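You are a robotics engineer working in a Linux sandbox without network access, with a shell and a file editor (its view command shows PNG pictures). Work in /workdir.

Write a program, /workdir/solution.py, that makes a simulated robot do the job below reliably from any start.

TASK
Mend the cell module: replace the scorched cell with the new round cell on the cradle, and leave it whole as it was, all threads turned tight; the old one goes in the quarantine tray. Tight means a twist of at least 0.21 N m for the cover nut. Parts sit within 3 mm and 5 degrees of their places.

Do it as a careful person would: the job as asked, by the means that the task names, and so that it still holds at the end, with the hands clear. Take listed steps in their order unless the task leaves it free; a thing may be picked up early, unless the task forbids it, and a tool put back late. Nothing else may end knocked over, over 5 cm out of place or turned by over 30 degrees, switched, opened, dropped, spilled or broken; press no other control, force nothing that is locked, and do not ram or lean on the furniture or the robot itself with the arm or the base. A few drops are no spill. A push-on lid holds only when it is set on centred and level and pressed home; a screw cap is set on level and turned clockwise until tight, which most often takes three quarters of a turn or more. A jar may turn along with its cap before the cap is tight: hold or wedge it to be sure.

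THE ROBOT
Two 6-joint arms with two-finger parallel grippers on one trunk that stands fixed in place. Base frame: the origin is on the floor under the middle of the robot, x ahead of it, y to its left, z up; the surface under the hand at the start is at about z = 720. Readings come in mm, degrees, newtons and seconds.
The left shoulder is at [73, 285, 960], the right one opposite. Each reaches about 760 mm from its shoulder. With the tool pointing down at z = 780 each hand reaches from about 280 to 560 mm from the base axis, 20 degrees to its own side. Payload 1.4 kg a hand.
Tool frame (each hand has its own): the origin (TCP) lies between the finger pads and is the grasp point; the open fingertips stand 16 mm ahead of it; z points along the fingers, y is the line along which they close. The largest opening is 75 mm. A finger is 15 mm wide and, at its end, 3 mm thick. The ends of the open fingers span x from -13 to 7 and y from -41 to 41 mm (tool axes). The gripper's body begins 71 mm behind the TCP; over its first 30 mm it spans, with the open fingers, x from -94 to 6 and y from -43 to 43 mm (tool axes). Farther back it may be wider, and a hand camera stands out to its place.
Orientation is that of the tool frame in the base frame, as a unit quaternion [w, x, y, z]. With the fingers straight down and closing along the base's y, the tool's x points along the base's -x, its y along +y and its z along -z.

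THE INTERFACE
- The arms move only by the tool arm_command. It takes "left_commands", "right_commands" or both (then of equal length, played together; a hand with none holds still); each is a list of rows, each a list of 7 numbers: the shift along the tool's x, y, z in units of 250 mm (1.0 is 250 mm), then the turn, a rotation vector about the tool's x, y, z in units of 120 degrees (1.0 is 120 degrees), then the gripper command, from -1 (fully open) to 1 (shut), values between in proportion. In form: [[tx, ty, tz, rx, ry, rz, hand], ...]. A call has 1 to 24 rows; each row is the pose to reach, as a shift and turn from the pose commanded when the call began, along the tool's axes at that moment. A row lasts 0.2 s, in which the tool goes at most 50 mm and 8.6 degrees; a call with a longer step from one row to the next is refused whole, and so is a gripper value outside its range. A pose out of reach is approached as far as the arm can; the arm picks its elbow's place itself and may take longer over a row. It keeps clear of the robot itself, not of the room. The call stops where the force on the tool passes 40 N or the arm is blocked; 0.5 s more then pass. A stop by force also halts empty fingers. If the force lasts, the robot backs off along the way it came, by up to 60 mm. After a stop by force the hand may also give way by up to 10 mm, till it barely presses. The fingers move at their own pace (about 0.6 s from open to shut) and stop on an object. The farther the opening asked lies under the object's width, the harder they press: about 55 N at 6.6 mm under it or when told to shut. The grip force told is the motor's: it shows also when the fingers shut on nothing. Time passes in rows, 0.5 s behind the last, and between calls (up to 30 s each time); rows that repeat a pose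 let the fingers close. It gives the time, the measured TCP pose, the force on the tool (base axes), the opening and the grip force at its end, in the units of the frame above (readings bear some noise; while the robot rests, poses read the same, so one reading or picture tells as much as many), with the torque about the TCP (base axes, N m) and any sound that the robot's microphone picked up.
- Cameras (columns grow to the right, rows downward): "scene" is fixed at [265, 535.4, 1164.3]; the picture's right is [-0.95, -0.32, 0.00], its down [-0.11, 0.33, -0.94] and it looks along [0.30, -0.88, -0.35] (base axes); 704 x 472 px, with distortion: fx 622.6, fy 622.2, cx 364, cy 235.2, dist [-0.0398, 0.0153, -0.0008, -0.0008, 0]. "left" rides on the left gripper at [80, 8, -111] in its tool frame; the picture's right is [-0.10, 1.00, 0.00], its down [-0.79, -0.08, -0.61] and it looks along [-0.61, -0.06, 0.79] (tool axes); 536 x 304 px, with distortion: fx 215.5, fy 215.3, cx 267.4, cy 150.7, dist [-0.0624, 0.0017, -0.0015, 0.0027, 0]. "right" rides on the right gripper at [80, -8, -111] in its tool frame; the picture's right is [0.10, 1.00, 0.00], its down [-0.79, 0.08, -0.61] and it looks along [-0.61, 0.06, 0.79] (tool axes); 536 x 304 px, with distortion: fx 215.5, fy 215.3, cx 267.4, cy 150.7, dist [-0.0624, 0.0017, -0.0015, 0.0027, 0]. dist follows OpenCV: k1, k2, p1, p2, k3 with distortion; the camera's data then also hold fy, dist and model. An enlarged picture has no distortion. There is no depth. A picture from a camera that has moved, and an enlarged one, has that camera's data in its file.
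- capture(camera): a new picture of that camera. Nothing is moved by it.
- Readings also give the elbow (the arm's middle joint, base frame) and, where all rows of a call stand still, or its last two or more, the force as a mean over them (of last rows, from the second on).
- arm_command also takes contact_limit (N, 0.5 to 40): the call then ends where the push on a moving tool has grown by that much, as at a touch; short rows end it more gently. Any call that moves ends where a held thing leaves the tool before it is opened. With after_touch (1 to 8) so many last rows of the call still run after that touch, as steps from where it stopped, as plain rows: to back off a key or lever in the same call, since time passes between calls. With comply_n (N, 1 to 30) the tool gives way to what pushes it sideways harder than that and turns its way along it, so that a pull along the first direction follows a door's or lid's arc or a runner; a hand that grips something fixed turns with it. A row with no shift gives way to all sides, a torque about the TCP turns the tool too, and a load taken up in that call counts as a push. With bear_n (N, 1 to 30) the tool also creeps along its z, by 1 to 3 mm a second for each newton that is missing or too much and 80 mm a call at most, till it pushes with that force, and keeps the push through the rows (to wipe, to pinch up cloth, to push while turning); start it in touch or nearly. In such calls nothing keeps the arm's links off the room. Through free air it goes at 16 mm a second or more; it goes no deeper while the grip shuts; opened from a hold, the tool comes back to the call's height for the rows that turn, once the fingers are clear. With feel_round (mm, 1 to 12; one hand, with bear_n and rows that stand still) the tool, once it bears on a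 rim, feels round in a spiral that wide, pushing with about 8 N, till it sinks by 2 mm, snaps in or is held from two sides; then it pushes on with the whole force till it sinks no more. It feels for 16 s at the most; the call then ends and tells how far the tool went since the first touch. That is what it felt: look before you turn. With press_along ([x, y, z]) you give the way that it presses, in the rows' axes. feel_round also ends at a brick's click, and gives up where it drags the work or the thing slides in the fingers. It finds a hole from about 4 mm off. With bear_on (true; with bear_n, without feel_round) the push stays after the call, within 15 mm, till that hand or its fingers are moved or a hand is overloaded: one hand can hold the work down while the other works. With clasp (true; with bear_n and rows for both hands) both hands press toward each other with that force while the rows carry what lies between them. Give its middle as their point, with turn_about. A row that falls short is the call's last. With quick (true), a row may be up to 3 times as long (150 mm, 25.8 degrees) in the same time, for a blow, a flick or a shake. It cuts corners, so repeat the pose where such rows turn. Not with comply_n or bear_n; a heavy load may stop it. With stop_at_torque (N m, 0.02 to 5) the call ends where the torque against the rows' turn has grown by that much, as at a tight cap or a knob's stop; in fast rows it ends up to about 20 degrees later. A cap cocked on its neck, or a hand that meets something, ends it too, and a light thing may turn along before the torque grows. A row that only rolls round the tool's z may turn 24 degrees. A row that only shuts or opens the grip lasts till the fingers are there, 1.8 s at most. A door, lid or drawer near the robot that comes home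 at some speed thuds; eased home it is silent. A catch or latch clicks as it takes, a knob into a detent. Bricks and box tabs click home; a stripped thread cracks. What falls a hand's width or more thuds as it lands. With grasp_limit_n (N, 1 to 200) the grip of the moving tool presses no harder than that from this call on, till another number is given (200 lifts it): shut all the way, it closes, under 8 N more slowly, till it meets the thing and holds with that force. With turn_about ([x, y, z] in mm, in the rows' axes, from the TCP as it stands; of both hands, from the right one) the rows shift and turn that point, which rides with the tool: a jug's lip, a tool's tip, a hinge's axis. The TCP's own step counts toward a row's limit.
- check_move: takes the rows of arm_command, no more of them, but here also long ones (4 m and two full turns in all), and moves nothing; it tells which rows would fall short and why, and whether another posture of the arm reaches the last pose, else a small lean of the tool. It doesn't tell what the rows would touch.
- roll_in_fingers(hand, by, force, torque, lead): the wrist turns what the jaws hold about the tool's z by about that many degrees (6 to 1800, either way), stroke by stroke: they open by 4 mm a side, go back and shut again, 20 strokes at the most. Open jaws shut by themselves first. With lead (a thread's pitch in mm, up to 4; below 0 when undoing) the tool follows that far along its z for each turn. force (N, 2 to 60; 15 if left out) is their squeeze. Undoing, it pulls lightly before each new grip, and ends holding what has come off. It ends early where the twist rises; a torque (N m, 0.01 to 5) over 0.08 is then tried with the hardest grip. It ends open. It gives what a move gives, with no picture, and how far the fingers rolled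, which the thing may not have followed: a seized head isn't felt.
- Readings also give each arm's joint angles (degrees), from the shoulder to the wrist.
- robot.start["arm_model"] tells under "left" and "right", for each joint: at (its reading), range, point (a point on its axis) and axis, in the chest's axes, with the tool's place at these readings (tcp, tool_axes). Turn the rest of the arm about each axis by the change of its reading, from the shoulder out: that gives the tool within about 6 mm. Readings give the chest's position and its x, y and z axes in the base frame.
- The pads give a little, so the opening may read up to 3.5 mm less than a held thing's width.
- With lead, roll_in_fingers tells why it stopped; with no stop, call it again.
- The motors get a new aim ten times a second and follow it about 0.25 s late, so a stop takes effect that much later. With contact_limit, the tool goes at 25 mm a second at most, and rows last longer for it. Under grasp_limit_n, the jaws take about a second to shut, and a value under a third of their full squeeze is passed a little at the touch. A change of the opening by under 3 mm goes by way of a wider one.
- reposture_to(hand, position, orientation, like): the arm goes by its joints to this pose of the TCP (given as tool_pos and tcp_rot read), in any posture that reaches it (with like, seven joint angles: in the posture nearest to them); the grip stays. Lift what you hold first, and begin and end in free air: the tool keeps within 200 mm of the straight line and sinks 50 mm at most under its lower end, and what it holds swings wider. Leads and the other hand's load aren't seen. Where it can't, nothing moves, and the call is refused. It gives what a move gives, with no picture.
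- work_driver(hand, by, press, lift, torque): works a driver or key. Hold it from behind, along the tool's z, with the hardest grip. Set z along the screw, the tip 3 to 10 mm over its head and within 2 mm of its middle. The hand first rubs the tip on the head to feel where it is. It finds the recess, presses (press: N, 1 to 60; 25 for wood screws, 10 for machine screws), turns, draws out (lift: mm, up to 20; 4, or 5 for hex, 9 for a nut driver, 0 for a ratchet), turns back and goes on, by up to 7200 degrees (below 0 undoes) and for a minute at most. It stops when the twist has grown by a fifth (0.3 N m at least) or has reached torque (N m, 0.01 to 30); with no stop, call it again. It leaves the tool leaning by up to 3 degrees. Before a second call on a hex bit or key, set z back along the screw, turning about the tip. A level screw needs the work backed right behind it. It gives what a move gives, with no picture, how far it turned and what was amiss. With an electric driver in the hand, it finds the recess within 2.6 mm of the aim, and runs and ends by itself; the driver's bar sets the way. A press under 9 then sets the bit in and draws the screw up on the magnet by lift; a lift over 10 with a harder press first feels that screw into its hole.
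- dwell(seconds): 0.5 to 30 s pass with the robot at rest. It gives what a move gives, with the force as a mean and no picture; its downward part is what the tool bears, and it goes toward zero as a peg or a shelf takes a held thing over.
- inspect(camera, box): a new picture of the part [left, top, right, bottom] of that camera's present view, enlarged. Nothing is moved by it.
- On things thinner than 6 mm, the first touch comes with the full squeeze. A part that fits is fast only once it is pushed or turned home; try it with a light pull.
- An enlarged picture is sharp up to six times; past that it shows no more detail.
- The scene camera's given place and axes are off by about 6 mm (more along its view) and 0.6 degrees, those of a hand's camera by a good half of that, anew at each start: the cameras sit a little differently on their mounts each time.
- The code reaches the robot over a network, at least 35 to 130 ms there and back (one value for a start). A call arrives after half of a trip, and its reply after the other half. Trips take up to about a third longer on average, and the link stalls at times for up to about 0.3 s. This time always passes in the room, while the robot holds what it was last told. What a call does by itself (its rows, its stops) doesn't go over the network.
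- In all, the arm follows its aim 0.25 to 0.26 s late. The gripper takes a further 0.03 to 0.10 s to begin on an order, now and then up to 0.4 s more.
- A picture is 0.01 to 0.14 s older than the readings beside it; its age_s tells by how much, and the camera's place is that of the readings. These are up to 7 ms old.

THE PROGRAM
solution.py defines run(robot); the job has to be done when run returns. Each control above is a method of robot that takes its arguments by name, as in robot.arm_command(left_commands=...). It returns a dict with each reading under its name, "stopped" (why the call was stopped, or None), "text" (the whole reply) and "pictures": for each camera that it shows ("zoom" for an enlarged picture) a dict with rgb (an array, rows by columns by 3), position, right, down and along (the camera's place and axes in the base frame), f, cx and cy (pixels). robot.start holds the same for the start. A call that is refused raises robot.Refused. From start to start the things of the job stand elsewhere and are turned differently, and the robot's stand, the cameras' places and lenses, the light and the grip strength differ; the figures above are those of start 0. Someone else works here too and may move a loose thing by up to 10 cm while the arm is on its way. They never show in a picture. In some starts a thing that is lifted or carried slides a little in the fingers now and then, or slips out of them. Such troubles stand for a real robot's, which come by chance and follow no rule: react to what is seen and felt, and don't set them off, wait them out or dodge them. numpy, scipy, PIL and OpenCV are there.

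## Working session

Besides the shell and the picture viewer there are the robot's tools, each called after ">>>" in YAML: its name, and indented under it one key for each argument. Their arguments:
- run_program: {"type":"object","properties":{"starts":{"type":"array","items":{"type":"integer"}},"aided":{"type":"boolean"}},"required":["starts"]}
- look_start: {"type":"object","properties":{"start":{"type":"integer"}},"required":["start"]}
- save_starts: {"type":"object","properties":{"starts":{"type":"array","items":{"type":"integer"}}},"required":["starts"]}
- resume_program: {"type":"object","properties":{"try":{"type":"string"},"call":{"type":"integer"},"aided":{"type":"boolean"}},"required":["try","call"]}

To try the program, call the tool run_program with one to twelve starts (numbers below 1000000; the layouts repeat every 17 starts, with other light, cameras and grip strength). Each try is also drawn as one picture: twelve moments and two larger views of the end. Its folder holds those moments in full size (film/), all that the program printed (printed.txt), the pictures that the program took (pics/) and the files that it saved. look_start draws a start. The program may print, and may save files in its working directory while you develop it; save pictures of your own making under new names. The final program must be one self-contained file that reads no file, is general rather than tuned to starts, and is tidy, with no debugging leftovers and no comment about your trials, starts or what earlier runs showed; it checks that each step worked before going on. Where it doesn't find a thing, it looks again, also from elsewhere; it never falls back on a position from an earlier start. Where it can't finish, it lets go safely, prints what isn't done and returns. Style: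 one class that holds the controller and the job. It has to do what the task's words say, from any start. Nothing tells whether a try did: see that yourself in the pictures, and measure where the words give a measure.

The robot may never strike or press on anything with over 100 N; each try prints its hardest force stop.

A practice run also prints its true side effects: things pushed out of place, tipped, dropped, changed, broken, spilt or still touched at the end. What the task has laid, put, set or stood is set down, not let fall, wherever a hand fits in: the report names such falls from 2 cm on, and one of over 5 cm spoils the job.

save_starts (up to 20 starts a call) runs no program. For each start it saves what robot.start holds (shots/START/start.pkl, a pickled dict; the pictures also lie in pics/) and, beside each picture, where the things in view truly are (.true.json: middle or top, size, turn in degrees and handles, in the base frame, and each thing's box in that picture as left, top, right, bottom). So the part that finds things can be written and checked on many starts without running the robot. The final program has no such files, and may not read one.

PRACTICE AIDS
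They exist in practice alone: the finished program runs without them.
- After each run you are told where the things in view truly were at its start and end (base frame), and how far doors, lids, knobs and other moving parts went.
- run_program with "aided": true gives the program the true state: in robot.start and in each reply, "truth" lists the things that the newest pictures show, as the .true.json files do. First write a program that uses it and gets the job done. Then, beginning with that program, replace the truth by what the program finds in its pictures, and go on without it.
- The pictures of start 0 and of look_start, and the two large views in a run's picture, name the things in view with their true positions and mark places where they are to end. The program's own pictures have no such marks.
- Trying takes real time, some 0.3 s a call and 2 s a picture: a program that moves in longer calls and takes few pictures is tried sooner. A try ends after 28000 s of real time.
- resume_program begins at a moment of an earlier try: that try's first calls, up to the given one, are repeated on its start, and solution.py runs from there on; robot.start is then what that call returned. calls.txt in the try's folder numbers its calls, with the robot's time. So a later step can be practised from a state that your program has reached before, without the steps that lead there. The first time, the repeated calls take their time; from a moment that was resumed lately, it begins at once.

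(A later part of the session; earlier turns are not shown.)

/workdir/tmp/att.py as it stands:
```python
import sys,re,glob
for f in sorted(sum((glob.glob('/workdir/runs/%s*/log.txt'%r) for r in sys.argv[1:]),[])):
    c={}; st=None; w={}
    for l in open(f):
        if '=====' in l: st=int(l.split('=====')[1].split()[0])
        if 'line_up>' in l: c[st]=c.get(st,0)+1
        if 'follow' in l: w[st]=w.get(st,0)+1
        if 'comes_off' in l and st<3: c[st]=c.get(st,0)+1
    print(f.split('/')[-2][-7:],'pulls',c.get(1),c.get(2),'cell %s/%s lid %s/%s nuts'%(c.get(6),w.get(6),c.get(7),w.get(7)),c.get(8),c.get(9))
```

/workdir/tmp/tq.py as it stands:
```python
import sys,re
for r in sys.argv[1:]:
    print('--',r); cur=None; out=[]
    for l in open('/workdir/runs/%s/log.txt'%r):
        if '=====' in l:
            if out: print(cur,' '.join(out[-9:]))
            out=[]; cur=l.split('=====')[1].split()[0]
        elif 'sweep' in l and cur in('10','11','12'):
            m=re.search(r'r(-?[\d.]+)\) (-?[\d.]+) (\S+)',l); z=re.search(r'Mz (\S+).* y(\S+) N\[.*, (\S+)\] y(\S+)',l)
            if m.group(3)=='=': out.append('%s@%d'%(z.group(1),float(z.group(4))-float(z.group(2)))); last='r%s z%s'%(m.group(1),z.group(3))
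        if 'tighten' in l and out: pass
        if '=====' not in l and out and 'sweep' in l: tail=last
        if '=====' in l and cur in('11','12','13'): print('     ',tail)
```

>>> run_program:
  starts: [55,56,57,58,59,60,61,62,63,64,65,66]
  aided: true

```text
start 55: the program ran to its end; ended at 1369 s after 655 calls; force stops 0; side effects: none; picture: runs/051_start55/film.png
truly, at the start (base frame, mm): module base middle [495.0, -180.0, 776.0], turned -110.0 degrees; round cell middle [514.0, -127.0, 765.0], turned -110.0 degrees; round cell middle [489.0, -198.0, 765.0], turned -110.0 degrees; round cell middle [476.0, -233.0, 765.0], turned -110.0 degrees; round cell middle [492.0, -407.0, 741.0], turned 2.0 degrees; cell comb middle [495.0, -180.0, 798.0], turned -110.0 degrees; module cover middle [495.0, -180.0, 814.0], turned -110.0 degrees; cover nut middle [527.0, -92.0, 833.0], turned -110.0 degrees; cover nut middle [463.0, -268.0, 833.0], turned -110.0 degrees; scorched cell middle [501.0, -162.0, 765.0], turned -110.0 degrees; bin top [525.0, 205.0, 724.0], turned -90.0 degrees; cradle middle [492.0, -407.0, 726.0], turned -88.0 degrees; quarantine tray middle [525.0, 205.0, 737.0], turned -90.0 degrees
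truly, at the end (base frame, mm): module base middle [493.0, -179.0, 776.0], turned -111.0 degrees; round cell middle [513.0, -127.0, 765.0], turned -111.0 degrees; round cell middle [486.0, -197.0, 765.0], turned -111.0 degrees; round cell middle [472.0, -232.0, 765.0], turned -111.0 degrees; round cell middle [500.0, -163.0, 765.0], turned 58.0 degrees; cell comb middle [493.0, -180.0, 798.0], turned -111.0 degrees; module cover middle [493.0, -180.0, 814.0], turned -111.0 degrees; cover nut middle [527.0, -91.0, 833.0], turned -84.0 degrees; cover nut middle [459.0, -267.0, 833.0], turned -53.0 degrees; scorched cell middle [520.0, 184.0, 759.0], turned -130.0 degrees; bin top [525.0, 205.0, 724.0], turned -90.0 degrees; cradle middle [492.0, -407.0, 726.0], turned -88.0 degrees; quarantine tray middle [525.0, 205.0, 737.0], turned -90.0 degrees
done to 14 call 655 t 1369.0

start 56: the program ran to its end; ended at 2072 s after 994 calls; force stops 0; side effects: none; picture: runs/051_start56/film.png
truly, at the start (base frame, mm): module base middle [491.0, -27.0, 776.0], turned -94.0 degrees; round cell middle [495.0, 30.0, 765.0], turned -94.0 degrees; round cell middle [490.0, -45.0, 765.0], turned -94.0 degrees; round cell middle [487.0, -83.0, 765.0], turned -94.0 degrees; round cell middle [393.0, -298.0, 741.0], turned -5.0 degrees; cell comb middle [491.0, -26.0, 798.0], turned -94.0 degrees; module cover middle [491.0, -26.0, 814.0], turned -94.0 degrees; cover nut middle [498.0, 67.0, 833.0], turned -94.0 degrees; cover nut middle [485.0, -120.0, 833.0], turned -94.0 degrees; scorched cell middle [492.0, -8.0, 765.0], turned -94.0 degrees; bin top [475.0, 205.0, 724.0], turned -90.0 degrees; cradle middle [393.0, -298.0, 726.0], turned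 -95.0 degrees; quarantine tray middle [475.0, 205.0, 737.0], turned -90.0 degrees; leaflet middle [708.0, -162.0, 853.0], turned -94.0 degrees
truly, at the end (base frame, mm): module base middle [474.0, -35.0, 776.0], turned -95.0 degrees; round cell middle [478.0, 21.0, 765.0], turned -95.0 degrees; round cell middle [472.0, -54.0, 765.0], turned -95.0 degrees; round cell middle [469.0, -91.0, 765.0], turned -95.0 degrees; round cell middle [476.0, -16.0, 765.0], turned 104.0 degrees; cell comb middle [474.0, -36.0, 798.0], turned -95.0 degrees; module cover middle [474.0, -35.0, 814.0], turned -95.0 degrees; cover nut middle [482.0, 58.0, 833.0], turned -105.0 degrees; cover nut middle [465.0, -129.0, 833.0], turned 22.0 degrees; scorched cell middle [477.0, 205.0, 759.0], turned 39.0 degrees; bin top [475.0, 205.0, 724.0], turned -90.0 degrees; cradle middle [394.0, -298.0, 726.0], turned -95.0 degrees; quarantine tray middle [475.0, 205.0, 737.0], turned -90.0 degrees
Trouble with putting the lid back: the lid does not go home
Trouble with putting the lid back: the lid does not go home
done to 14 call 994 t 2072.0

start 57: the program ran to its end; ended at 1511 s after 724 calls; force stops 0; side effects: none; picture: runs/051_start57/film.png
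truly, at the start (base frame, mm): module base middle [553.0, 195.0, 776.0], turned -99.0 degrees; round cell middle [562.0, 250.0, 765.0], turned -99.0 degrees; round cell middle [551.0, 176.0, 765.0], turned -99.0 degrees; round cell middle [545.0, 139.0, 765.0], turned -99.0 degrees; round cell middle [674.0, -140.0, 741.0], turned 0.0 degrees; cell comb middle [553.0, 195.0, 798.0], turned -99.0 degrees; module cover middle [553.0, 195.0, 814.0], turned -99.0 degrees; cover nut middle [568.0, 287.0, 833.0], turned -99.0 degrees; cover nut middle [539.0, 102.0, 833.0], turned -99.0 degrees; scorched cell middle [556.0, 213.0, 765.0], turned -99.0 degrees; bin top [675.0, 355.0, 724.0], turned -90.0 degrees
truly, at the end (base frame, mm): module base middle [552.0, 195.0, 776.0], turned -100.0 degrees; round cell middle [561.0, 251.0, 765.0], turned -100.0 degrees; round cell middle [550.0, 177.0, 765.0], turned -95.0 degrees; round cell middle [543.0, 140.0, 765.0], turned -100.0 degrees; round cell middle [555.0, 214.0, 765.0], turned 84.0 degrees; cell comb middle [553.0, 196.0, 798.0], turned -100.0 degrees; module cover middle [553.0, 196.0, 814.0], turned -100.0 degrees; cover nut middle [568.0, 288.0, 833.0], turned -78.0 degrees; cover nut middle [536.0, 102.0, 833.0], turned -127.0 degrees; scorched cell middle [682.0, 355.0, 759.0], turned -170.0 degrees; bin top [675.0, 355.0, 724.0], turned -90.0 degrees
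done to 14 call 724 t 1511.2

start 58: the program ran to its end; ended at 1752 s after 810 calls; force stops 0; side effects: none; picture: runs/051_start58/film.png
truly, at the start (base frame, mm): module base middle [551.0, 154.0, 776.0], turned -128.0 degrees; round cell middle [586.0, 199.0, 765.0], turned -128.0 degrees; round cell middle [540.0, 139.0, 765.0], turned -128.0 degrees; round cell middle [517.0, 110.0, 765.0], turned -128.0 degrees; round cell middle [664.0, -82.0, 741.0], turned -29.0 degrees; cell comb middle [551.0, 154.0, 798.0], turned -128.0 degrees; module cover middle [551.0, 154.0, 814.0], turned -128.0 degrees; cover nut middle [609.0, 228.0, 833.0], turned -128.0 degrees; scorched cell middle [563.0, 169.0, 765.0], turned -128.0 degrees; bin top [625.0, 355.0, 724.0], turned -90.0 degrees; quarantine tray middle [625.0, 355.0, 737.0], turned -90.0 degrees
truly, at the end (base frame, mm): module base middle [543.0, 159.0, 776.0], turned -128.0 degrees; round cell middle [578.0, 203.0, 765.0], turned -128.0 degrees; round cell middle [532.0, 144.0, 765.0], turned -128.0 degrees; round cell middle [509.0, 115.0, 765.0], turned -128.0 degrees; round cell middle [555.0, 172.0, 765.0], turned 40.0 degrees; cell comb middle [543.0, 158.0, 798.0], turned -128.0 degrees; module cover middle [543.0, 158.0, 814.0], turned -128.0 degrees; cover nut middle [601.0, 233.0, 834.0], turned -68.0 degrees; cover nut middle [486.0, 85.0, 833.0], turned -42.0 degrees; scorched cell middle [628.0, 354.0, 759.0], turned 180.0 degrees; bin top [625.0, 355.0, 724.0], turned -90.0 degrees; quarantine tray middle [625.0, 355.0, 737.0], turned -90.0 degrees
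done to 14 call 810 t 1752.3

start 59: the program ran to its end; ended at 1737 s after 758 calls; force stops 0; side effects: none; picture: runs/051_start59/film.png
truly, at the start (base frame, mm): module base middle [517.0, 73.0, 776.0], turned -67.0 degrees; round cell middle [495.0, 124.0, 765.0], turned -67.0 degrees; round cell middle [525.0, 55.0, 765.0], turned -67.0 degrees; round cell middle [539.0, 21.0, 765.0], turned -67.0 degrees; round cell middle [670.0, -166.0, 741.0], turned 3.0 degrees; cell comb middle [517.0, 73.0, 798.0], turned -67.0 degrees; module cover middle [517.0, 73.0, 814.0], turned -67.0 degrees; cover nut middle [481.0, 159.0, 833.0], turned -67.0 degrees; cover nut middle [554.0, -14.0, 833.0], turned -67.0 degrees; scorched cell middle [510.0, 90.0, 765.0], turned -67.0 degrees; bin top [671.0, 211.0, 724.0], turned 101.0 degrees; quarantine tray middle [671.0, 211.0, 737.0], turned 101.0 degrees; cradle middle [670.0, -166.0, 726.0], turned -87.0 degrees
truly, at the end (base frame, mm): module base middle [499.0, 68.0, 776.0], turned -72.0 degrees; round cell middle [481.0, 122.0, 765.0], turned -71.0 degrees; round cell middle [504.0, 51.0, 765.0], turned -72.0 degrees; round cell middle [516.0, 15.0, 765.0], turned -72.0 degrees; round cell middle [493.0, 86.0, 765.0], turned -27.0 degrees; cell comb middle [499.0, 68.0, 798.0], turned -72.0 degrees; module cover middle [498.0, 69.0, 814.0], turned -72.0 degrees; cover nut middle [469.0, 157.0, 833.0], turned 122.0 degrees; cover nut middle [528.0, -21.0, 833.0], turned -114.0 degrees; scorched cell middle [670.0, 204.0, 759.0], turned -9.0 degrees; bin top [671.0, 211.0, 724.0], turned 101.0 degrees
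done to 14 call 758 t 1736.7

start 60: the program ran to its end; ended at 1352 s after 656 calls; force stops 0; side effects: none; picture: runs/051_start60/film.png
truly, at the start (base frame, mm): module base middle [480.0, -46.0, 776.0], turned -86.0 degrees; round cell middle [477.0, 11.0, 765.0], turned -86.0 degrees; round cell middle [482.0, -64.0, 765.0], turned -86.0 degrees; round cell middle [484.0, -102.0, 765.0], turned -86.0 degrees; round cell middle [534.0, -323.0, 741.0], turned -38.0 degrees; cell comb middle [480.0, -46.0, 798.0], turned -86.0 degrees; module cover middle [480.0, -46.0, 814.0], turned -86.0 degrees; cover nut middle [474.0, 48.0, 833.0], turned -86.0 degrees; cover nut middle [487.0, -139.0, 833.0], turned -86.0 degrees; scorched cell middle [479.0, -27.0, 765.0], turned -86.0 degrees; bin top [680.0, 29.0, 724.0], turned -36.0 degrees; cradle middle [534.0, -323.0, 726.0], turned -128.0 degrees
truly, at the end (base frame, mm): module base middle [471.0, -42.0, 776.0], turned -82.0 degrees; round cell middle [463.0, 14.0, 765.0], turned -82.0 degrees; round cell middle [474.0, -60.0, 765.0], turned -82.0 degrees; round cell middle [478.0, -97.0, 765.0], turned -82.0 degrees; round cell middle [469.0, -23.0, 765.0], turned 47.0 degrees; cell comb middle [472.0, -41.0, 798.0], turned -82.0 degrees; module cover middle [472.0, -41.0, 814.0], turned -82.0 degrees; cover nut middle [458.0, 52.0, 833.0], turned 33.0 degrees; cover nut middle [483.0, -135.0, 833.0], turned 11.0 degrees; scorched cell middle [686.0, 26.0, 759.0], turned -57.0 degrees; bin top [680.0, 29.0, 724.0], turned -36.0 degrees; cradle middle [534.0, -323.0, 726.0], turned -128.0 degrees
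done to 14 call 656 t 1351.7

start 61: the program ran to its end; ended at 1395 s after 707 calls; force stops 0; side effects: none; picture: runs/051_start61/film.png
truly, at the start (base frame, mm): module base middle [520.0, -217.0, 776.0], turned -64.0 degrees; round cell middle [495.0, -167.0, 765.0], turned -64.0 degrees; round cell middle [529.0, -234.0, 765.0], turned -64.0 degrees; round cell middle [545.0, -267.0, 765.0], turned -64.0 degrees; round cell middle [579.0, -400.0, 741.0], turned 8.0 degrees; cell comb middle [520.0, -217.0, 798.0], turned -64.0 degrees; module cover middle [520.0, -217.0, 814.0], turned -64.0 degrees; cover nut middle [478.0, -133.0, 833.0], turned -64.0 degrees; cover nut middle [562.0, -301.0, 833.0], turned -64.0 degrees; scorched cell middle [512.0, -200.0, 765.0], turned -64.0 degrees; bin top [553.0, 18.0, 724.0], turned -1.0 degrees; quarantine tray middle [553.0, 18.0, 737.0], turned -1.0 degrees; cradle middle [579.0, -400.0, 726.0], turned -82.0 degrees
truly, at the end (base frame, mm): module base middle [520.0, -218.0, 776.0], turned -63.0 degrees; round cell middle [495.0, -167.0, 765.0], turned -64.0 degrees; round cell middle [528.0, -234.0, 765.0], turned -63.0 degrees; round cell middle [545.0, -268.0, 765.0], turned -63.0 degrees; round cell middle [511.0, -202.0, 765.0], turned 78.0 degrees; cell comb middle [520.0, -218.0, 798.0], turned -63.0 degrees; module cover middle [520.0, -218.0, 814.0], turned -63.0 degrees; cover nut middle [478.0, -134.0, 833.0], turned 123.0 degrees; cover nut middle [562.0, -302.0, 833.0], turned -78.0 degrees; scorched cell middle [548.0, 32.0, 759.0], turned 39.0 degrees; bin top [553.0, 18.0, 724.0], turned -1.0 degrees; cradle middle [580.0, -400.0, 726.0], turned -82.0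 degrees
Trouble with fitting the new cell: the left hand was stopped: stopped in row 2 (left hand): the held thing left the tool; the commanded pose is now the measured one
Trouble with fitting the new cell: the left hand was stopped: stopped in row 2 (left hand): the held thing left the tool; the commanded pose is now the measured one
done to 14 call 707 t 1395.1

start 62: the program ran to its end; ended at 1691 s after 805 calls; force stops 0; side effects: none; picture: runs/051_start62/film.png
truly, at the start (base frame, mm): module base middle [502.0, 111.0, 776.0], turned -73.0 degrees; round cell middle [485.0, 165.0, 765.0], turned -73.0 degrees; round cell middle [508.0, 94.0, 765.0], turned -73.0 degrees; round cell middle [519.0, 58.0, 765.0], turned -73.0 degrees; round cell middle [525.0, -306.0, 741.0], turned -11.0 degrees; cell comb middle [502.0, 111.0, 798.0], turned -73.0 degrees; module cover middle [502.0, 111.0, 814.0], turned -73.0 degrees; cover nut middle [474.0, 201.0, 833.0], turned -73.0 degrees; cover nut middle [530.0, 22.0, 833.0], turned -73.0 degrees; scorched cell middle [496.0, 129.0, 765.0], turned -73.0 degrees; bin top [625.0, 305.0, 724.0], turned -90.0 degrees; quarantine tray middle [625.0, 305.0, 737.0], turned -90.0 degrees; cradle middle [525.0, -306.0, 726.0], turned -101.0 degrees
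truly, at the end (base frame, mm): module base middle [489.0, 109.0, 776.0], turned -75.0 degrees; round cell middle [474.0, 164.0, 765.0], turned -76.0 degrees; round cell middle [494.0, 92.0, 765.0], turned -75.0 degrees; round cell middle [502.0, 56.0, 765.0], turned -76.0 degrees; round cell middle [484.0, 128.0, 765.0], turned 85.0 degrees; cell comb middle [489.0, 110.0, 798.0], turned -75.0 degrees; module cover middle [489.0, 110.0, 814.0], turned -75.0 degrees; cover nut middle [465.0, 200.0, 833.0], turned 110.0 degrees; cover nut middle [512.0, 18.0, 833.0], turned -86.0 degrees; scorched cell middle [629.0, 304.0, 759.0], turned -1.0 degrees; bin top [625.0, 305.0, 724.0], turned -90.0 degrees; cradle middle [523.0, -306.0, 726.0], turned -100.0 degrees; quarantine tray middle [625.0, 305.0, 737.0], turned -90.0 degrees
done to 14 call 805 t 1690.7

start 63: the program ran to its end; ended at 1382 s after 681 calls; force stops 0; side effects: none; picture: runs/051_start63/film.png
truly, at the start (base frame, mm): module base middle [472.0, 72.0, 776.0], turned -98.0 degrees; round cell middle [480.0, 128.0, 765.0], turned -98.0 degrees; round cell middle [470.0, 54.0, 765.0], turned -98.0 degrees; round cell middle [464.0, 17.0, 765.0], turned -98.0 degrees; round cell middle [614.0, -25.0, 741.0], turned 70.0 degrees; cell comb middle [472.0, 72.0, 798.0], turned -98.0 degrees; module cover middle [472.0, 72.0, 814.0], turned -98.0 degrees; cover nut middle [485.0, 165.0, 833.0], turned -98.0 degrees; cover nut middle [459.0, -21.0, 833.0], turned -98.0 degrees; scorched cell middle [475.0, 91.0, 765.0], turned -98.0 degrees; bin top [380.0, 264.0, 724.0], turned -165.0 degrees; quarantine tray middle [380.0, 264.0, 737.0], turned -165.0 degrees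; leaflet middle [652.0, 331.0, 853.0], turned -53.0 degrees; cradle middle [614.0, -25.0, 726.0], turned -20.0 degrees
truly, at the end (base frame, mm): module base middle [466.0, 71.0, 776.0], turned -100.0 degrees; round cell middle [475.0, 126.0, 765.0], turned -99.0 degrees; round cell middle [462.0, 52.0, 765.0], turned -100.0 degrees; round cell middle [457.0, 15.0, 765.0], turned -100.0 degrees; round cell middle [469.0, 89.0, 765.0], turned -109.0 degrees; cell comb middle [466.0, 70.0, 798.0], turned -99.0 degrees; module cover middle [466.0, 70.0, 814.0], turned -99.0 degrees; cover nut middle [482.0, 163.0, 833.0], turned 131.0 degrees; cover nut middle [450.0, -22.0, 833.0], turned 39.0 degrees; scorched cell middle [378.0, 265.0, 759.0], turned -105.0 degrees; bin top [381.0, 264.0, 724.0], turned -165.0 degrees; quarantine tray middle [381.0, 264.0, 737.0], turned -165.0 degrees; leaflet middle [652.0, 331.0, 853.0], turned -53.0 degrees
done to 14 call 681 t 1382.2

start 64: the program ran to its end; ended at 1511 s after 721 calls; force stops 0; side effects: none; picture: runs/051_start64/film.png
truly, at the start (base frame, mm): module base middle [489.0, 62.0, 776.0], turned -84.0 degrees; round cell middle [483.0, 118.0, 765.0], turned -84.0 degrees; round cell middle [491.0, 44.0, 765.0], turned -84.0 degrees; round cell middle [494.0, 6.0, 765.0], turned -84.0 degrees; round cell middle [653.0, -136.0, 741.0], turned -8.0 degrees; cell comb middle [489.0, 62.0, 798.0], turned -84.0 degrees; module cover middle [489.0, 62.0, 814.0], turned -84.0 degrees; cover nut middle [479.0, 156.0, 833.0], turned -84.0 degrees; cover nut middle [498.0, -31.0, 833.0], turned -84.0 degrees; scorched cell middle [487.0, 81.0, 765.0], turned -84.0 degrees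; bin top [629.0, 172.0, 724.0], turned -67.0 degrees; quarantine tray middle [629.0, 172.0, 737.0], turned -67.0 degrees
truly, at the end (base frame, mm): module base middle [484.0, 64.0, 776.0], turned -81.0 degrees; round cell middle [475.0, 119.0, 765.0], turned -81.0 degrees; round cell middle [487.0, 45.0, 765.0], turned -81.0 degrees; round cell middle [492.0, 8.0, 765.0], turned -81.0 degrees; round cell middle [480.0, 83.0, 765.0], turned -21.0 degrees; cell comb middle [484.0, 64.0, 798.0], turned -81.0 degrees; module cover middle [484.0, 64.0, 814.0], turned -81.0 degrees; cover nut middle [469.0, 157.0, 833.0], turned 106.0 degrees; cover nut middle [498.0, -29.0, 833.0], turned 141.0 degrees; scorched cell middle [636.0, 167.0, 759.0], turned -27.0 degrees; bin top [629.0, 172.0, 724.0], turned -67.0 degrees
done to 14 call 721 t 1510.7

start 65: the program ran to its end; ended at 1310 s after 628 calls; force stops 0; side effects: none; picture: runs/051_start65/film.png
truly, at the start (base frame, mm): module base middle [462.0, -28.0, 776.0], turned -94.0 degrees; round cell middle [466.0, 28.0, 765.0], turned -94.0 degrees; round cell middle [460.0, -46.0, 765.0], turned -94.0 degrees; round cell middle [457.0, -84.0, 765.0], turned -94.0 degrees; round cell middle [672.0, 64.0, 741.0], turned 48.0 degrees; cell comb middle [462.0, -28.0, 798.0], turned -94.0 degrees; module cover middle [462.0, -28.0, 814.0], turned -94.0 degrees; cover nut middle [469.0, 66.0, 833.0], turned -94.0 degrees; cover nut middle [455.0, -121.0, 833.0], turned -94.0 degrees; scorched cell middle [463.0, -9.0, 765.0], turned -94.0 degrees; bin top [356.0, 238.0, 724.0], turned -60.0 degrees; quarantine tray middle [356.0, 238.0, 737.0], turned -60.0 degrees; leaflet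 middle [564.0, 331.0, 853.0], turned -45.0 degrees
truly, at the end (base frame, mm): module base middle [460.0, -28.0, 776.0], turned -93.0 degrees; round cell middle [463.0, 29.0, 765.0], turned -93.0 degrees; round cell middle [460.0, -46.0, 765.0], turned -93.0 degrees; round cell middle [458.0, -84.0, 765.0], turned -92.0 degrees; round cell middle [461.0, -9.0, 765.0], turned 87.0 degrees; cell comb middle [461.0, -28.0, 798.0], turned -93.0 degrees; module cover middle [461.0, -28.0, 814.0], turned -93.0 degrees; cover nut middle [464.0, 66.0, 833.0], turned 50.0 degrees; cover nut middle [455.0, -122.0, 833.0], turned 11.0 degrees; scorched cell middle [356.0, 242.0, 759.0], turned 69.0 degrees; bin top [356.0, 238.0, 724.0], turned -60.0 degrees; quarantine tray middle [356.0, 238.0, 737.0], turned -60.0 degrees; leaflet middle [564.0, 331.0, 853.0], turned -45.0 degrees
done to 14 call 628 t 1310.4

start 66: the program ran to its end; ended at 1717 s after 746 calls; force stops 0; side effects: none; picture: runs/051_start66/film.png
truly, at the start (base frame, mm): module base middle [504.0, 50.0, 776.0], turned -70.0 degrees; round cell middle [484.0, 103.0, 765.0], turned -70.0 degrees; round cell middle [510.0, 32.0, 765.0], turned -70.0 degrees; round cell middle [523.0, -3.0, 765.0], turned -70.0 degrees; round cell middle [554.0, -198.0, 741.0], turned 32.0 degrees; cell comb middle [504.0, 50.0, 798.0], turned -70.0 degrees; module cover middle [504.0, 50.0, 814.0], turned -70.0 degrees; cover nut middle [471.0, 138.0, 833.0], turned -70.0 degrees; cover nut middle [537.0, -38.0, 833.0], turned -70.0 degrees; scorched cell middle [497.0, 67.0, 765.0], turned -70.0 degrees; bin top [653.0, 126.0, 724.0], turned -96.0 degrees; quarantine tray middle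 [653.0, 126.0, 737.0], turned -96.0 degrees; cradle middle [554.0, -198.0, 726.0], turned -58.0 degrees
truly, at the end (base frame, mm): module base middle [494.0, 47.0, 776.0], turned -74.0 degrees; round cell middle [478.0, 101.0, 765.0], turned -74.0 degrees; round cell middle [499.0, 29.0, 765.0], turned -73.0 degrees; round cell middle [510.0, -7.0, 765.0], turned -74.0 degrees; round cell middle [488.0, 65.0, 765.0], turned -37.0 degrees; cell comb middle [494.0, 46.0, 798.0], turned -73.0 degrees; module cover middle [494.0, 46.0, 814.0], turned -73.0 degrees; cover nut middle [467.0, 137.0, 833.0], turned 138.0 degrees; cover nut middle [520.0, -43.0, 833.0], turned -141.0 degrees; scorched cell middle [659.0, 123.0, 759.0], turned -16.0 degrees; bin top [653.0, 126.0, 724.0], turned -96.0 degrees; cradle middle [554.0, -198.0, 726.0], turned -58.0 degrees
done to 14 call 746 t 1716.9
```

```bash
cd /workdir; ls runs | tail -30; wc -l src/*.py; cat tmp/lg.sh; cat tmp/ov.sh
```

```text
042_start36
042_start38
042_start40
042_start41
042_start42
042_start49
042_start50
043_start41
044_start41
045_start51
045_start52
045_start53
045_start54
046_start34
047_start34
048_start34
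049_start34
050_start34
051_start55
051_start56
051_start57
051_start58
051_start59
051_start60
051_start61
051_start62
051_start63
051_start64
051_start65
051_start66
    11 src/00_head.py
    82 src/10_geom.py
   135 src/20_shapes.py
    62 src/30_parts.py
   147 src/40_kin.py
   178 src/50_vision.py
   141 src/52_find.py
   113 src/54_kinds.py
   176 src/60_control.py
   158 src/62_plan.py
   324 src/64_map.py
    69 src/66_choose.py
   150 src/70_handle.py
    65 src/72_line.py
   202 src/75_nuts.py
   207 src/80_job.py
     4 src/99_run.py
  2224 total
#!/bin/bash
# lg.sh RUN FROM TO [exclude]
awk -v a=$2 -v b=$3 '$1>=a && $1<=b' /workdir/runs/$1/log.txt | grep -v "${4:-^$}" | sed 's/sweep w(/sw(/; s/= None//; s/\.0\b//g; s/  */ /g; s/\[ /[/g; s/z(-\?0.00 -\?0.00)//g; s/ (1)$//; s/, / /g' | cut -c1-${W:-170}
#!/bin/bash
# overview of a run's log: stages, troubles, moves, texts
grep "=====\|PRINT\|MOVED\|TEXT\|STOPPED\|REFUSED\|anchor" /workdir/runs/$1/log.txt | sed 's/ *===== \([0-9]*\).*/ ==\1/; s/PRINT Trouble with [^:]*:/!!/; s/MOVED module base .*->/M/; s/  */ /g; s/\. / /g; s/\[ /[/g; s/\.\]/]/g; s/ [0-9]*s / /; s/ = None.*//' | cut -c1-${W:-110} | tr '\n' '|'; echo
```

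```bash
cd /workdir; python3 tmp/tq.py 051; python3 tmp/att.py 051
```

```text
-- 051
start55 pulls 2 2 cell 1/2 lid 1/6 nuts 1 1
start56 pulls 1 2 cell 1/2 lid 13/104 nuts 1 1
start57 pulls 2 2 cell 1/2 lid 1/4 nuts 1 1
start58 pulls 2 2 cell 1/2 lid 1/7 nuts 1 1
start59 pulls 2 2 cell 1/2 lid 1/8 nuts 1 1
start60 pulls 2 2 cell 1/1 lid 1/5 nuts 1 1
start61 pulls 2 2 cell 1/2 lid 1/7 nuts 1 1
start62 pulls 2 3 cell 1/2 lid 1/5 nuts 1 1
start63 pulls 2 2 cell 1/2 lid 1/6 nuts 1 1
start64 pulls 2 2 cell 1/1 lid 1/5 nuts 1 1
start65 pulls 2 2 cell 1/2 lid 1/8 nuts 1 1
start66 pulls 2 2 cell 1/2 lid 1/7 nuts 1 1Traceback (most recent call last):
  File "/workdir/tmp/tq.py", line 4, in <module>
    for l in open('/workdir/runs/%s/log.txt'%r):
             ~~~~^^^^^^^^^^^^^^^^^^^^^^^^^^^^^^
FileNotFoundError: [Errno 2] No such file or directory: '/workdir/runs/051/log.txt'
```

```bash
cd /workdir; cat tmp/tq.py; tmp/ov.sh 051_start56; cat src/80_job.py
```

```text
import sys,re
for r in sys.argv[1:]:
    print('--',r); cur=None; out=[]
    for l in open('/workdir/runs/%s/log.txt'%r):
        if '=====' in l:
            if out: print(cur,' '.join(out[-9:]))
            out=[]; cur=l.split('=====')[1].split()[0]
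        elif 'sweep' in l and cur in('10','11','12'):
            m=re.search(r'r(-?[\d.]+)\) (-?[\d.]+) (\S+)',l); z=re.search(r'Mz (\S+).* y(\S+) N\[.*, (\S+)\] y(\S+)',l)
            if m.group(3)=='=': out.append('%s@%d'%(z.group(1),float(z.group(4))-float(z.group(2)))); last='r%s z%s'%(m.group(1),z.group(3))
        if 'tighten' in l and out: pass
        if '=====' not in l and out and 'sweep' in l: tail=last
        if '=====' in l and cur in('11','12','13'): print('     ',tail)
0 ==0|1 anchor L|2 anchor R|63 ==1|129 ==2|202 ==3|223 ==4|225 ==5|257 ==6|320 ==7|503 !! the lid does not go home|504 anchor L|506 anchor R|583 M [478 -40 794 -94 4]|585 M [479 -37 786 -94 3]|588 M [479 -38 781 -94 2]|589 M [478 -37 776 -95 0]|696 !! the lid does not go home|697 anchor L|699 anchor R|756 ==8|828 ==9|858 M [475 -35 776 -94 0]|904 ==10|946 ==11|967 ==12|980 ==13|994 PRINT done to 14 call 994 t 2072.0|

    # ------------------------------------------------------------ the job

    def remove_lid(self):
        if self.things["lid"].place == "module" or floor_of("lid", self.where("lid")) > TABLE + 10:
            self.lay_aside("lid", lid_grasps())

    def find_scorched(self):
        """See which cell is scorched and which way up each one stands."""
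        module = self.things["module"]
        seats = np.array([shift(x, 0, POCKET_FLOOR + 35) for x in POCKETS])
        for arm in sorted(self.arms, key=lambda arm: norm(arm.root - module.pose[:3, 3])):
            close = self.viewpoints(arm, carry(module.pose, corners(module.shape)), 2500, 110, 260)
            across = carry(inv(module.pose), (forward(arm, close) @ arm.mount)[:, :3, 3])
            for joints in close[np.argsort(-np.abs(unit(across - 45 * Z)[:, 1]))[:3]]:
                self.go(arm, joints)
                seen = self.locate(arm, "module")
                if seen is None:
                    continue
                brown, green, red = (paint_share(module.view, seen @ seats, heights, paint) for heights, paint in
                                     (((-8, 0, 8), "brown"), ((-8, 0, 8), "green"), ((21, 26, 31), "red")))
                scorched, red_up = (brown - green).argmax(), red > 0.5
                if brown[scorched] > 0.4 and np.delete(green, scorched).min() > 0.5 and np.abs(red - 0.5).min() > 0.2:
                    cells = [cell_in_pocket(x, up) for x, up in zip(POCKETS, red_up)]
                    self.pocket = standing(seats[scorched, :3, 3], red_up[scorched]), cells.pop(scorched)
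                    module.shape = join(BASE, pocket_rim(POCKETS[scorched]), *cells)
                    self.note("old cell", self.pocket[0], "module", self.pocket[1])
                    return
        raise Trouble("no cell looks scorched")

    def tray_rests(self):
        tray = self.things["tray"].pose
        return ([(tray @ standing((x, y, TRAY_FLOOR + 35), red_up), np.hypot(x, 2 * y) / 15)
                 for x in (-28, 0, 28) for y in (-13, 0, 13) for red_up in (True, False)]
                + [(tray @ lying((0, y, TRAY_FLOOR + 16), yaw), 5.0) for y in (-10, 0, 10) for yaw in (0, 180)])

    def in_tray(self, name):
        place = carry(inv(self.things["tray"].pose), self.where(name)[:3, 3])
        return self.things[name].place == "table" and abs(place[0]) < 55 and abs(place[1]) < 42

    def quarantine(self):
        if not self.in_tray("old cell"):
            arm, pose = self.fetch("old cell", self.tray_rests, cell_grasps())
            for _ in range(3):
                pose = inv(self.things["tray"].pose) @ self.hover(arm, pose)
                if self.locate(arm, "tray") is not None:
                    self.set_down(arm, self.things["tray"].pose @ pose)
                    break
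                pose = self.handiest(arm, self.tray_rests())
                if pose is None:
                    break
        if not self.in_tray("old cell"):
            raise Trouble("the old cell is not in the tray")

    def ease_down(self, arm, pose, mouth):
        """Lower the held part through the mouth of its seat, stirring it where it binds; False if it does not go home."""
        grasp, point = arm.held.grasp, foot_of(arm.held.name, pose)
        over, jams, stuck = mouth + 1, 0, False
        while over > (4.0 if arm.held.name == "lid" and jams < 3 else 6.0):
            shares = np.linspace(0, 1, 16 if stuck else 4)[1:]
            radii, phases = stuck * (1 + 0.6 * jams) * np.sin(np.pi * shares) ** 0.5, 11 * shares + 2.4 * jams
            heights = over + 4 * stuck - shares * (9 + stuck * (4 + 1.5 * jams))
            poses = [shift(radius * np.cos(phase), radius * np.sin(phase), height) @ pose
                     @ spin(Z * 0.45 * radius * np.sin(0.7 * phase)) for radius, phase, height in zip(radii, phases, heights)]
            if not self.follow(arm, solve(arm, np.array(poses) @ inv(grasp))):
                raise Trouble(f"the {arm.held.name} was stopped on its way in")
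            before, over = over, carry(self.tool(arm) @ grasp, point)[2] - carry(pose, point)[2]
            stuck = before - over < 3.0
            jams += stuck
            if jams > 6 or (over > mouth - 2 and jams > 3 * (arm.held.name == "lid")):
                return False
        self.lower(arm, pose)
        return True

    def mate(self, arm, seat, mouth):
        """Put the held part into its seat on the module, which it enters so far above that."""
        for attempt in range(6):
            pose = self.line_up(arm, seat, mouth, 0.4 * attempt * (attempt > 1))
            if self.ease_down(arm, pose, mouth):
                return
            self.move(arm, shift(z=mouth + 9) @ pose @ inv(arm.held.grasp), 3)
            self.check_hold(arm)
        raise Trouble(f"the {arm.held.name} does not go home")

    def leave_fitted(self, arm):
        """Let go of a part at its place on the module, and see that it sits there."""
        name = arm.held.name
        pose, shape = self.seat_of(name)
        self.release(arm)
        self.note(name, pose, "module", shape)
        self.module_seen(arm)
        self.confirm(name, arm)
        if name not in self.fitted():
            raise Trouble(f"the {name} is not at its place")

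    def fit_cell(self):
        if self.things["new cell"].place != "module":
            arm, pose = self.fetch("new cell", lambda: [(self.things["module"].pose @ self.pocket[0], 0.0)], cell_grasps(), steepest=20)
            seat = inv(self.things["module"].pose) @ self.hover(arm, pose)
            self.module_seen(arm)
            self.mate(arm, seat, POCKET_RIM - POCKET_FLOOR)
            self.leave_fitted(arm)

    def fit_lid(self):
        """The lid hides the module from the hand's camera, so that looks first with the lid held aside."""
        if self.things["lid"].place != "module":
            arm, pose = self.fetch("lid", lambda: [(self.things["module"].pose, 0.0)], lid_grasps())
            self.hover(arm, pose, 110 * pose[:3, 1] * np.sign(pose[:3, 1] @ (arm.root - pose[:3, 3])) + 6 * Z)
            self.module_seen(arm)
            self.mate(arm, np.eye(4), STUD_TOP - LID_BOTTOM)
            self.leave_fitted(arm)

    def look_over_module(self):
        """See where the module stands, and which of the parts that should be on it are there."""
        arm = self.face("module")
        if self.locate(arm, "module") is None:
            arm = self.face("module")
            self.module_seen(arm)
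        for name in self.fitted():
            if name not in PAINT or "lid" not in self.fitted():
                self.confirm(name, arm)

    def check_job(self):
        self.look_over_module()
        missing = {"new cell", "lid", *NUTS} - set(self.fitted())
        if missing:
            raise Trouble(f"the module lacks its {' and '.join(missing)}")
        for name in ("tray", "old cell"):
            self.locate(self.face(name), name)
        self.quarantine()

    def lifts_clear(self, arm):
        """Lift the held part away from what it is near, as far as the arm reaches; False if it turns out to be fixed."""
        start = self.tool(arm)
        if self.room(arm, arm.joints, alone=True) > 6:
            return True
        lift = self.lift_at(arm.held.name, start @ arm.held.grasp)
        while lift > 0 and leeway(solve(arm, shift(z=lift) @ start)) < -3:
            lift -= 4
        self.slide(arm, shift(z=lift) @ start)
        if self.tool(arm)[2, 3] - start[2, 3] > lift - 11:
            return True
        self.slide(arm, start)
        return False

    def free_hand(self, arm):
        """Set down what the hand holds, or let go of what is fixed or gone, and draw back."""
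        held, start = arm.held, self.tool(arm)
        if held and arm.gap > held.width - 6 and self.lifts_clear(arm):
            return self.put_aside(arm)
        if held:
            arm.held, self.things[held.name].place = None, "lost"
            self.things[held.name].pose = resting(held.name, start @ held.grasp)
        self.grip(arm, max(arm.opening, arm.gap + 18))
        if self.room(arm, arm.joints, alone=True) < 20:
            self.draw_back(arm, 38)

    def find_lost(self):
        for name in [name for name, thing in self.things.items() if thing.place == "lost"]:
            self.search(name)

    def recover(self):
        for arm in self.arms:
            self.anchor(arm)
            self.free_hand(arm)
        if "new cell" in self.things:
            self.find_lost()
            self.look_over_module()
            self.find_lost()

    def persist(self, what, step, tries=5):
        """Do a step, putting things in order and trying again after a mishap; True if it got done."""
        for attempt in range(tries):
            try:
                if attempt:
                    self.recover()
                step()
                return True
            except (Trouble, self.robot.Refused) as trouble:
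                print(f"Trouble with {what}: {trouble}")
        return False

    def withdraw(self):
        for arm in self.arms:
            self.free_hand(arm)
        for arm in sorted(self.arms, key=lambda arm: arm.read_pose[2, 3]):
            self.park(arm)

    def steps(self):
        return [("looking over the table", self.survey),
                *((f"taking the {name} off", lambda name=name: self.remove_nut(name)) for name in NUTS),
                ("taking the lid off", self.remove_lid),
                ("finding the scorched cell", self.find_scorched),
                ("putting the scorched cell in the tray", self.quarantine),
                ("fitting the new cell", self.fit_cell),
                ("putting the lid back", self.fit_lid),
                *((f"putting the {name} back", lambda name=name: self.fit_nut(name)) for name in NUTS),
                *((f"tightening the {name}", lambda name=name, share=share: self.tighten(name, share * TIGHT))
                  for name, share in (("right nut", 0.8), ("left nut", 1.6), ("right nut", 1.6))),
                ("checking the job", self.check_job)]

    def work(self):
        steps = self.steps()
        while steps and self.persist(*steps[0]):
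            steps.pop(0)
        self.persist("drawing the hands back", self.withdraw, 2)
        print("Not done: " + ", ".join(what for what, _ in steps) if steps else "The module is mended.")
```

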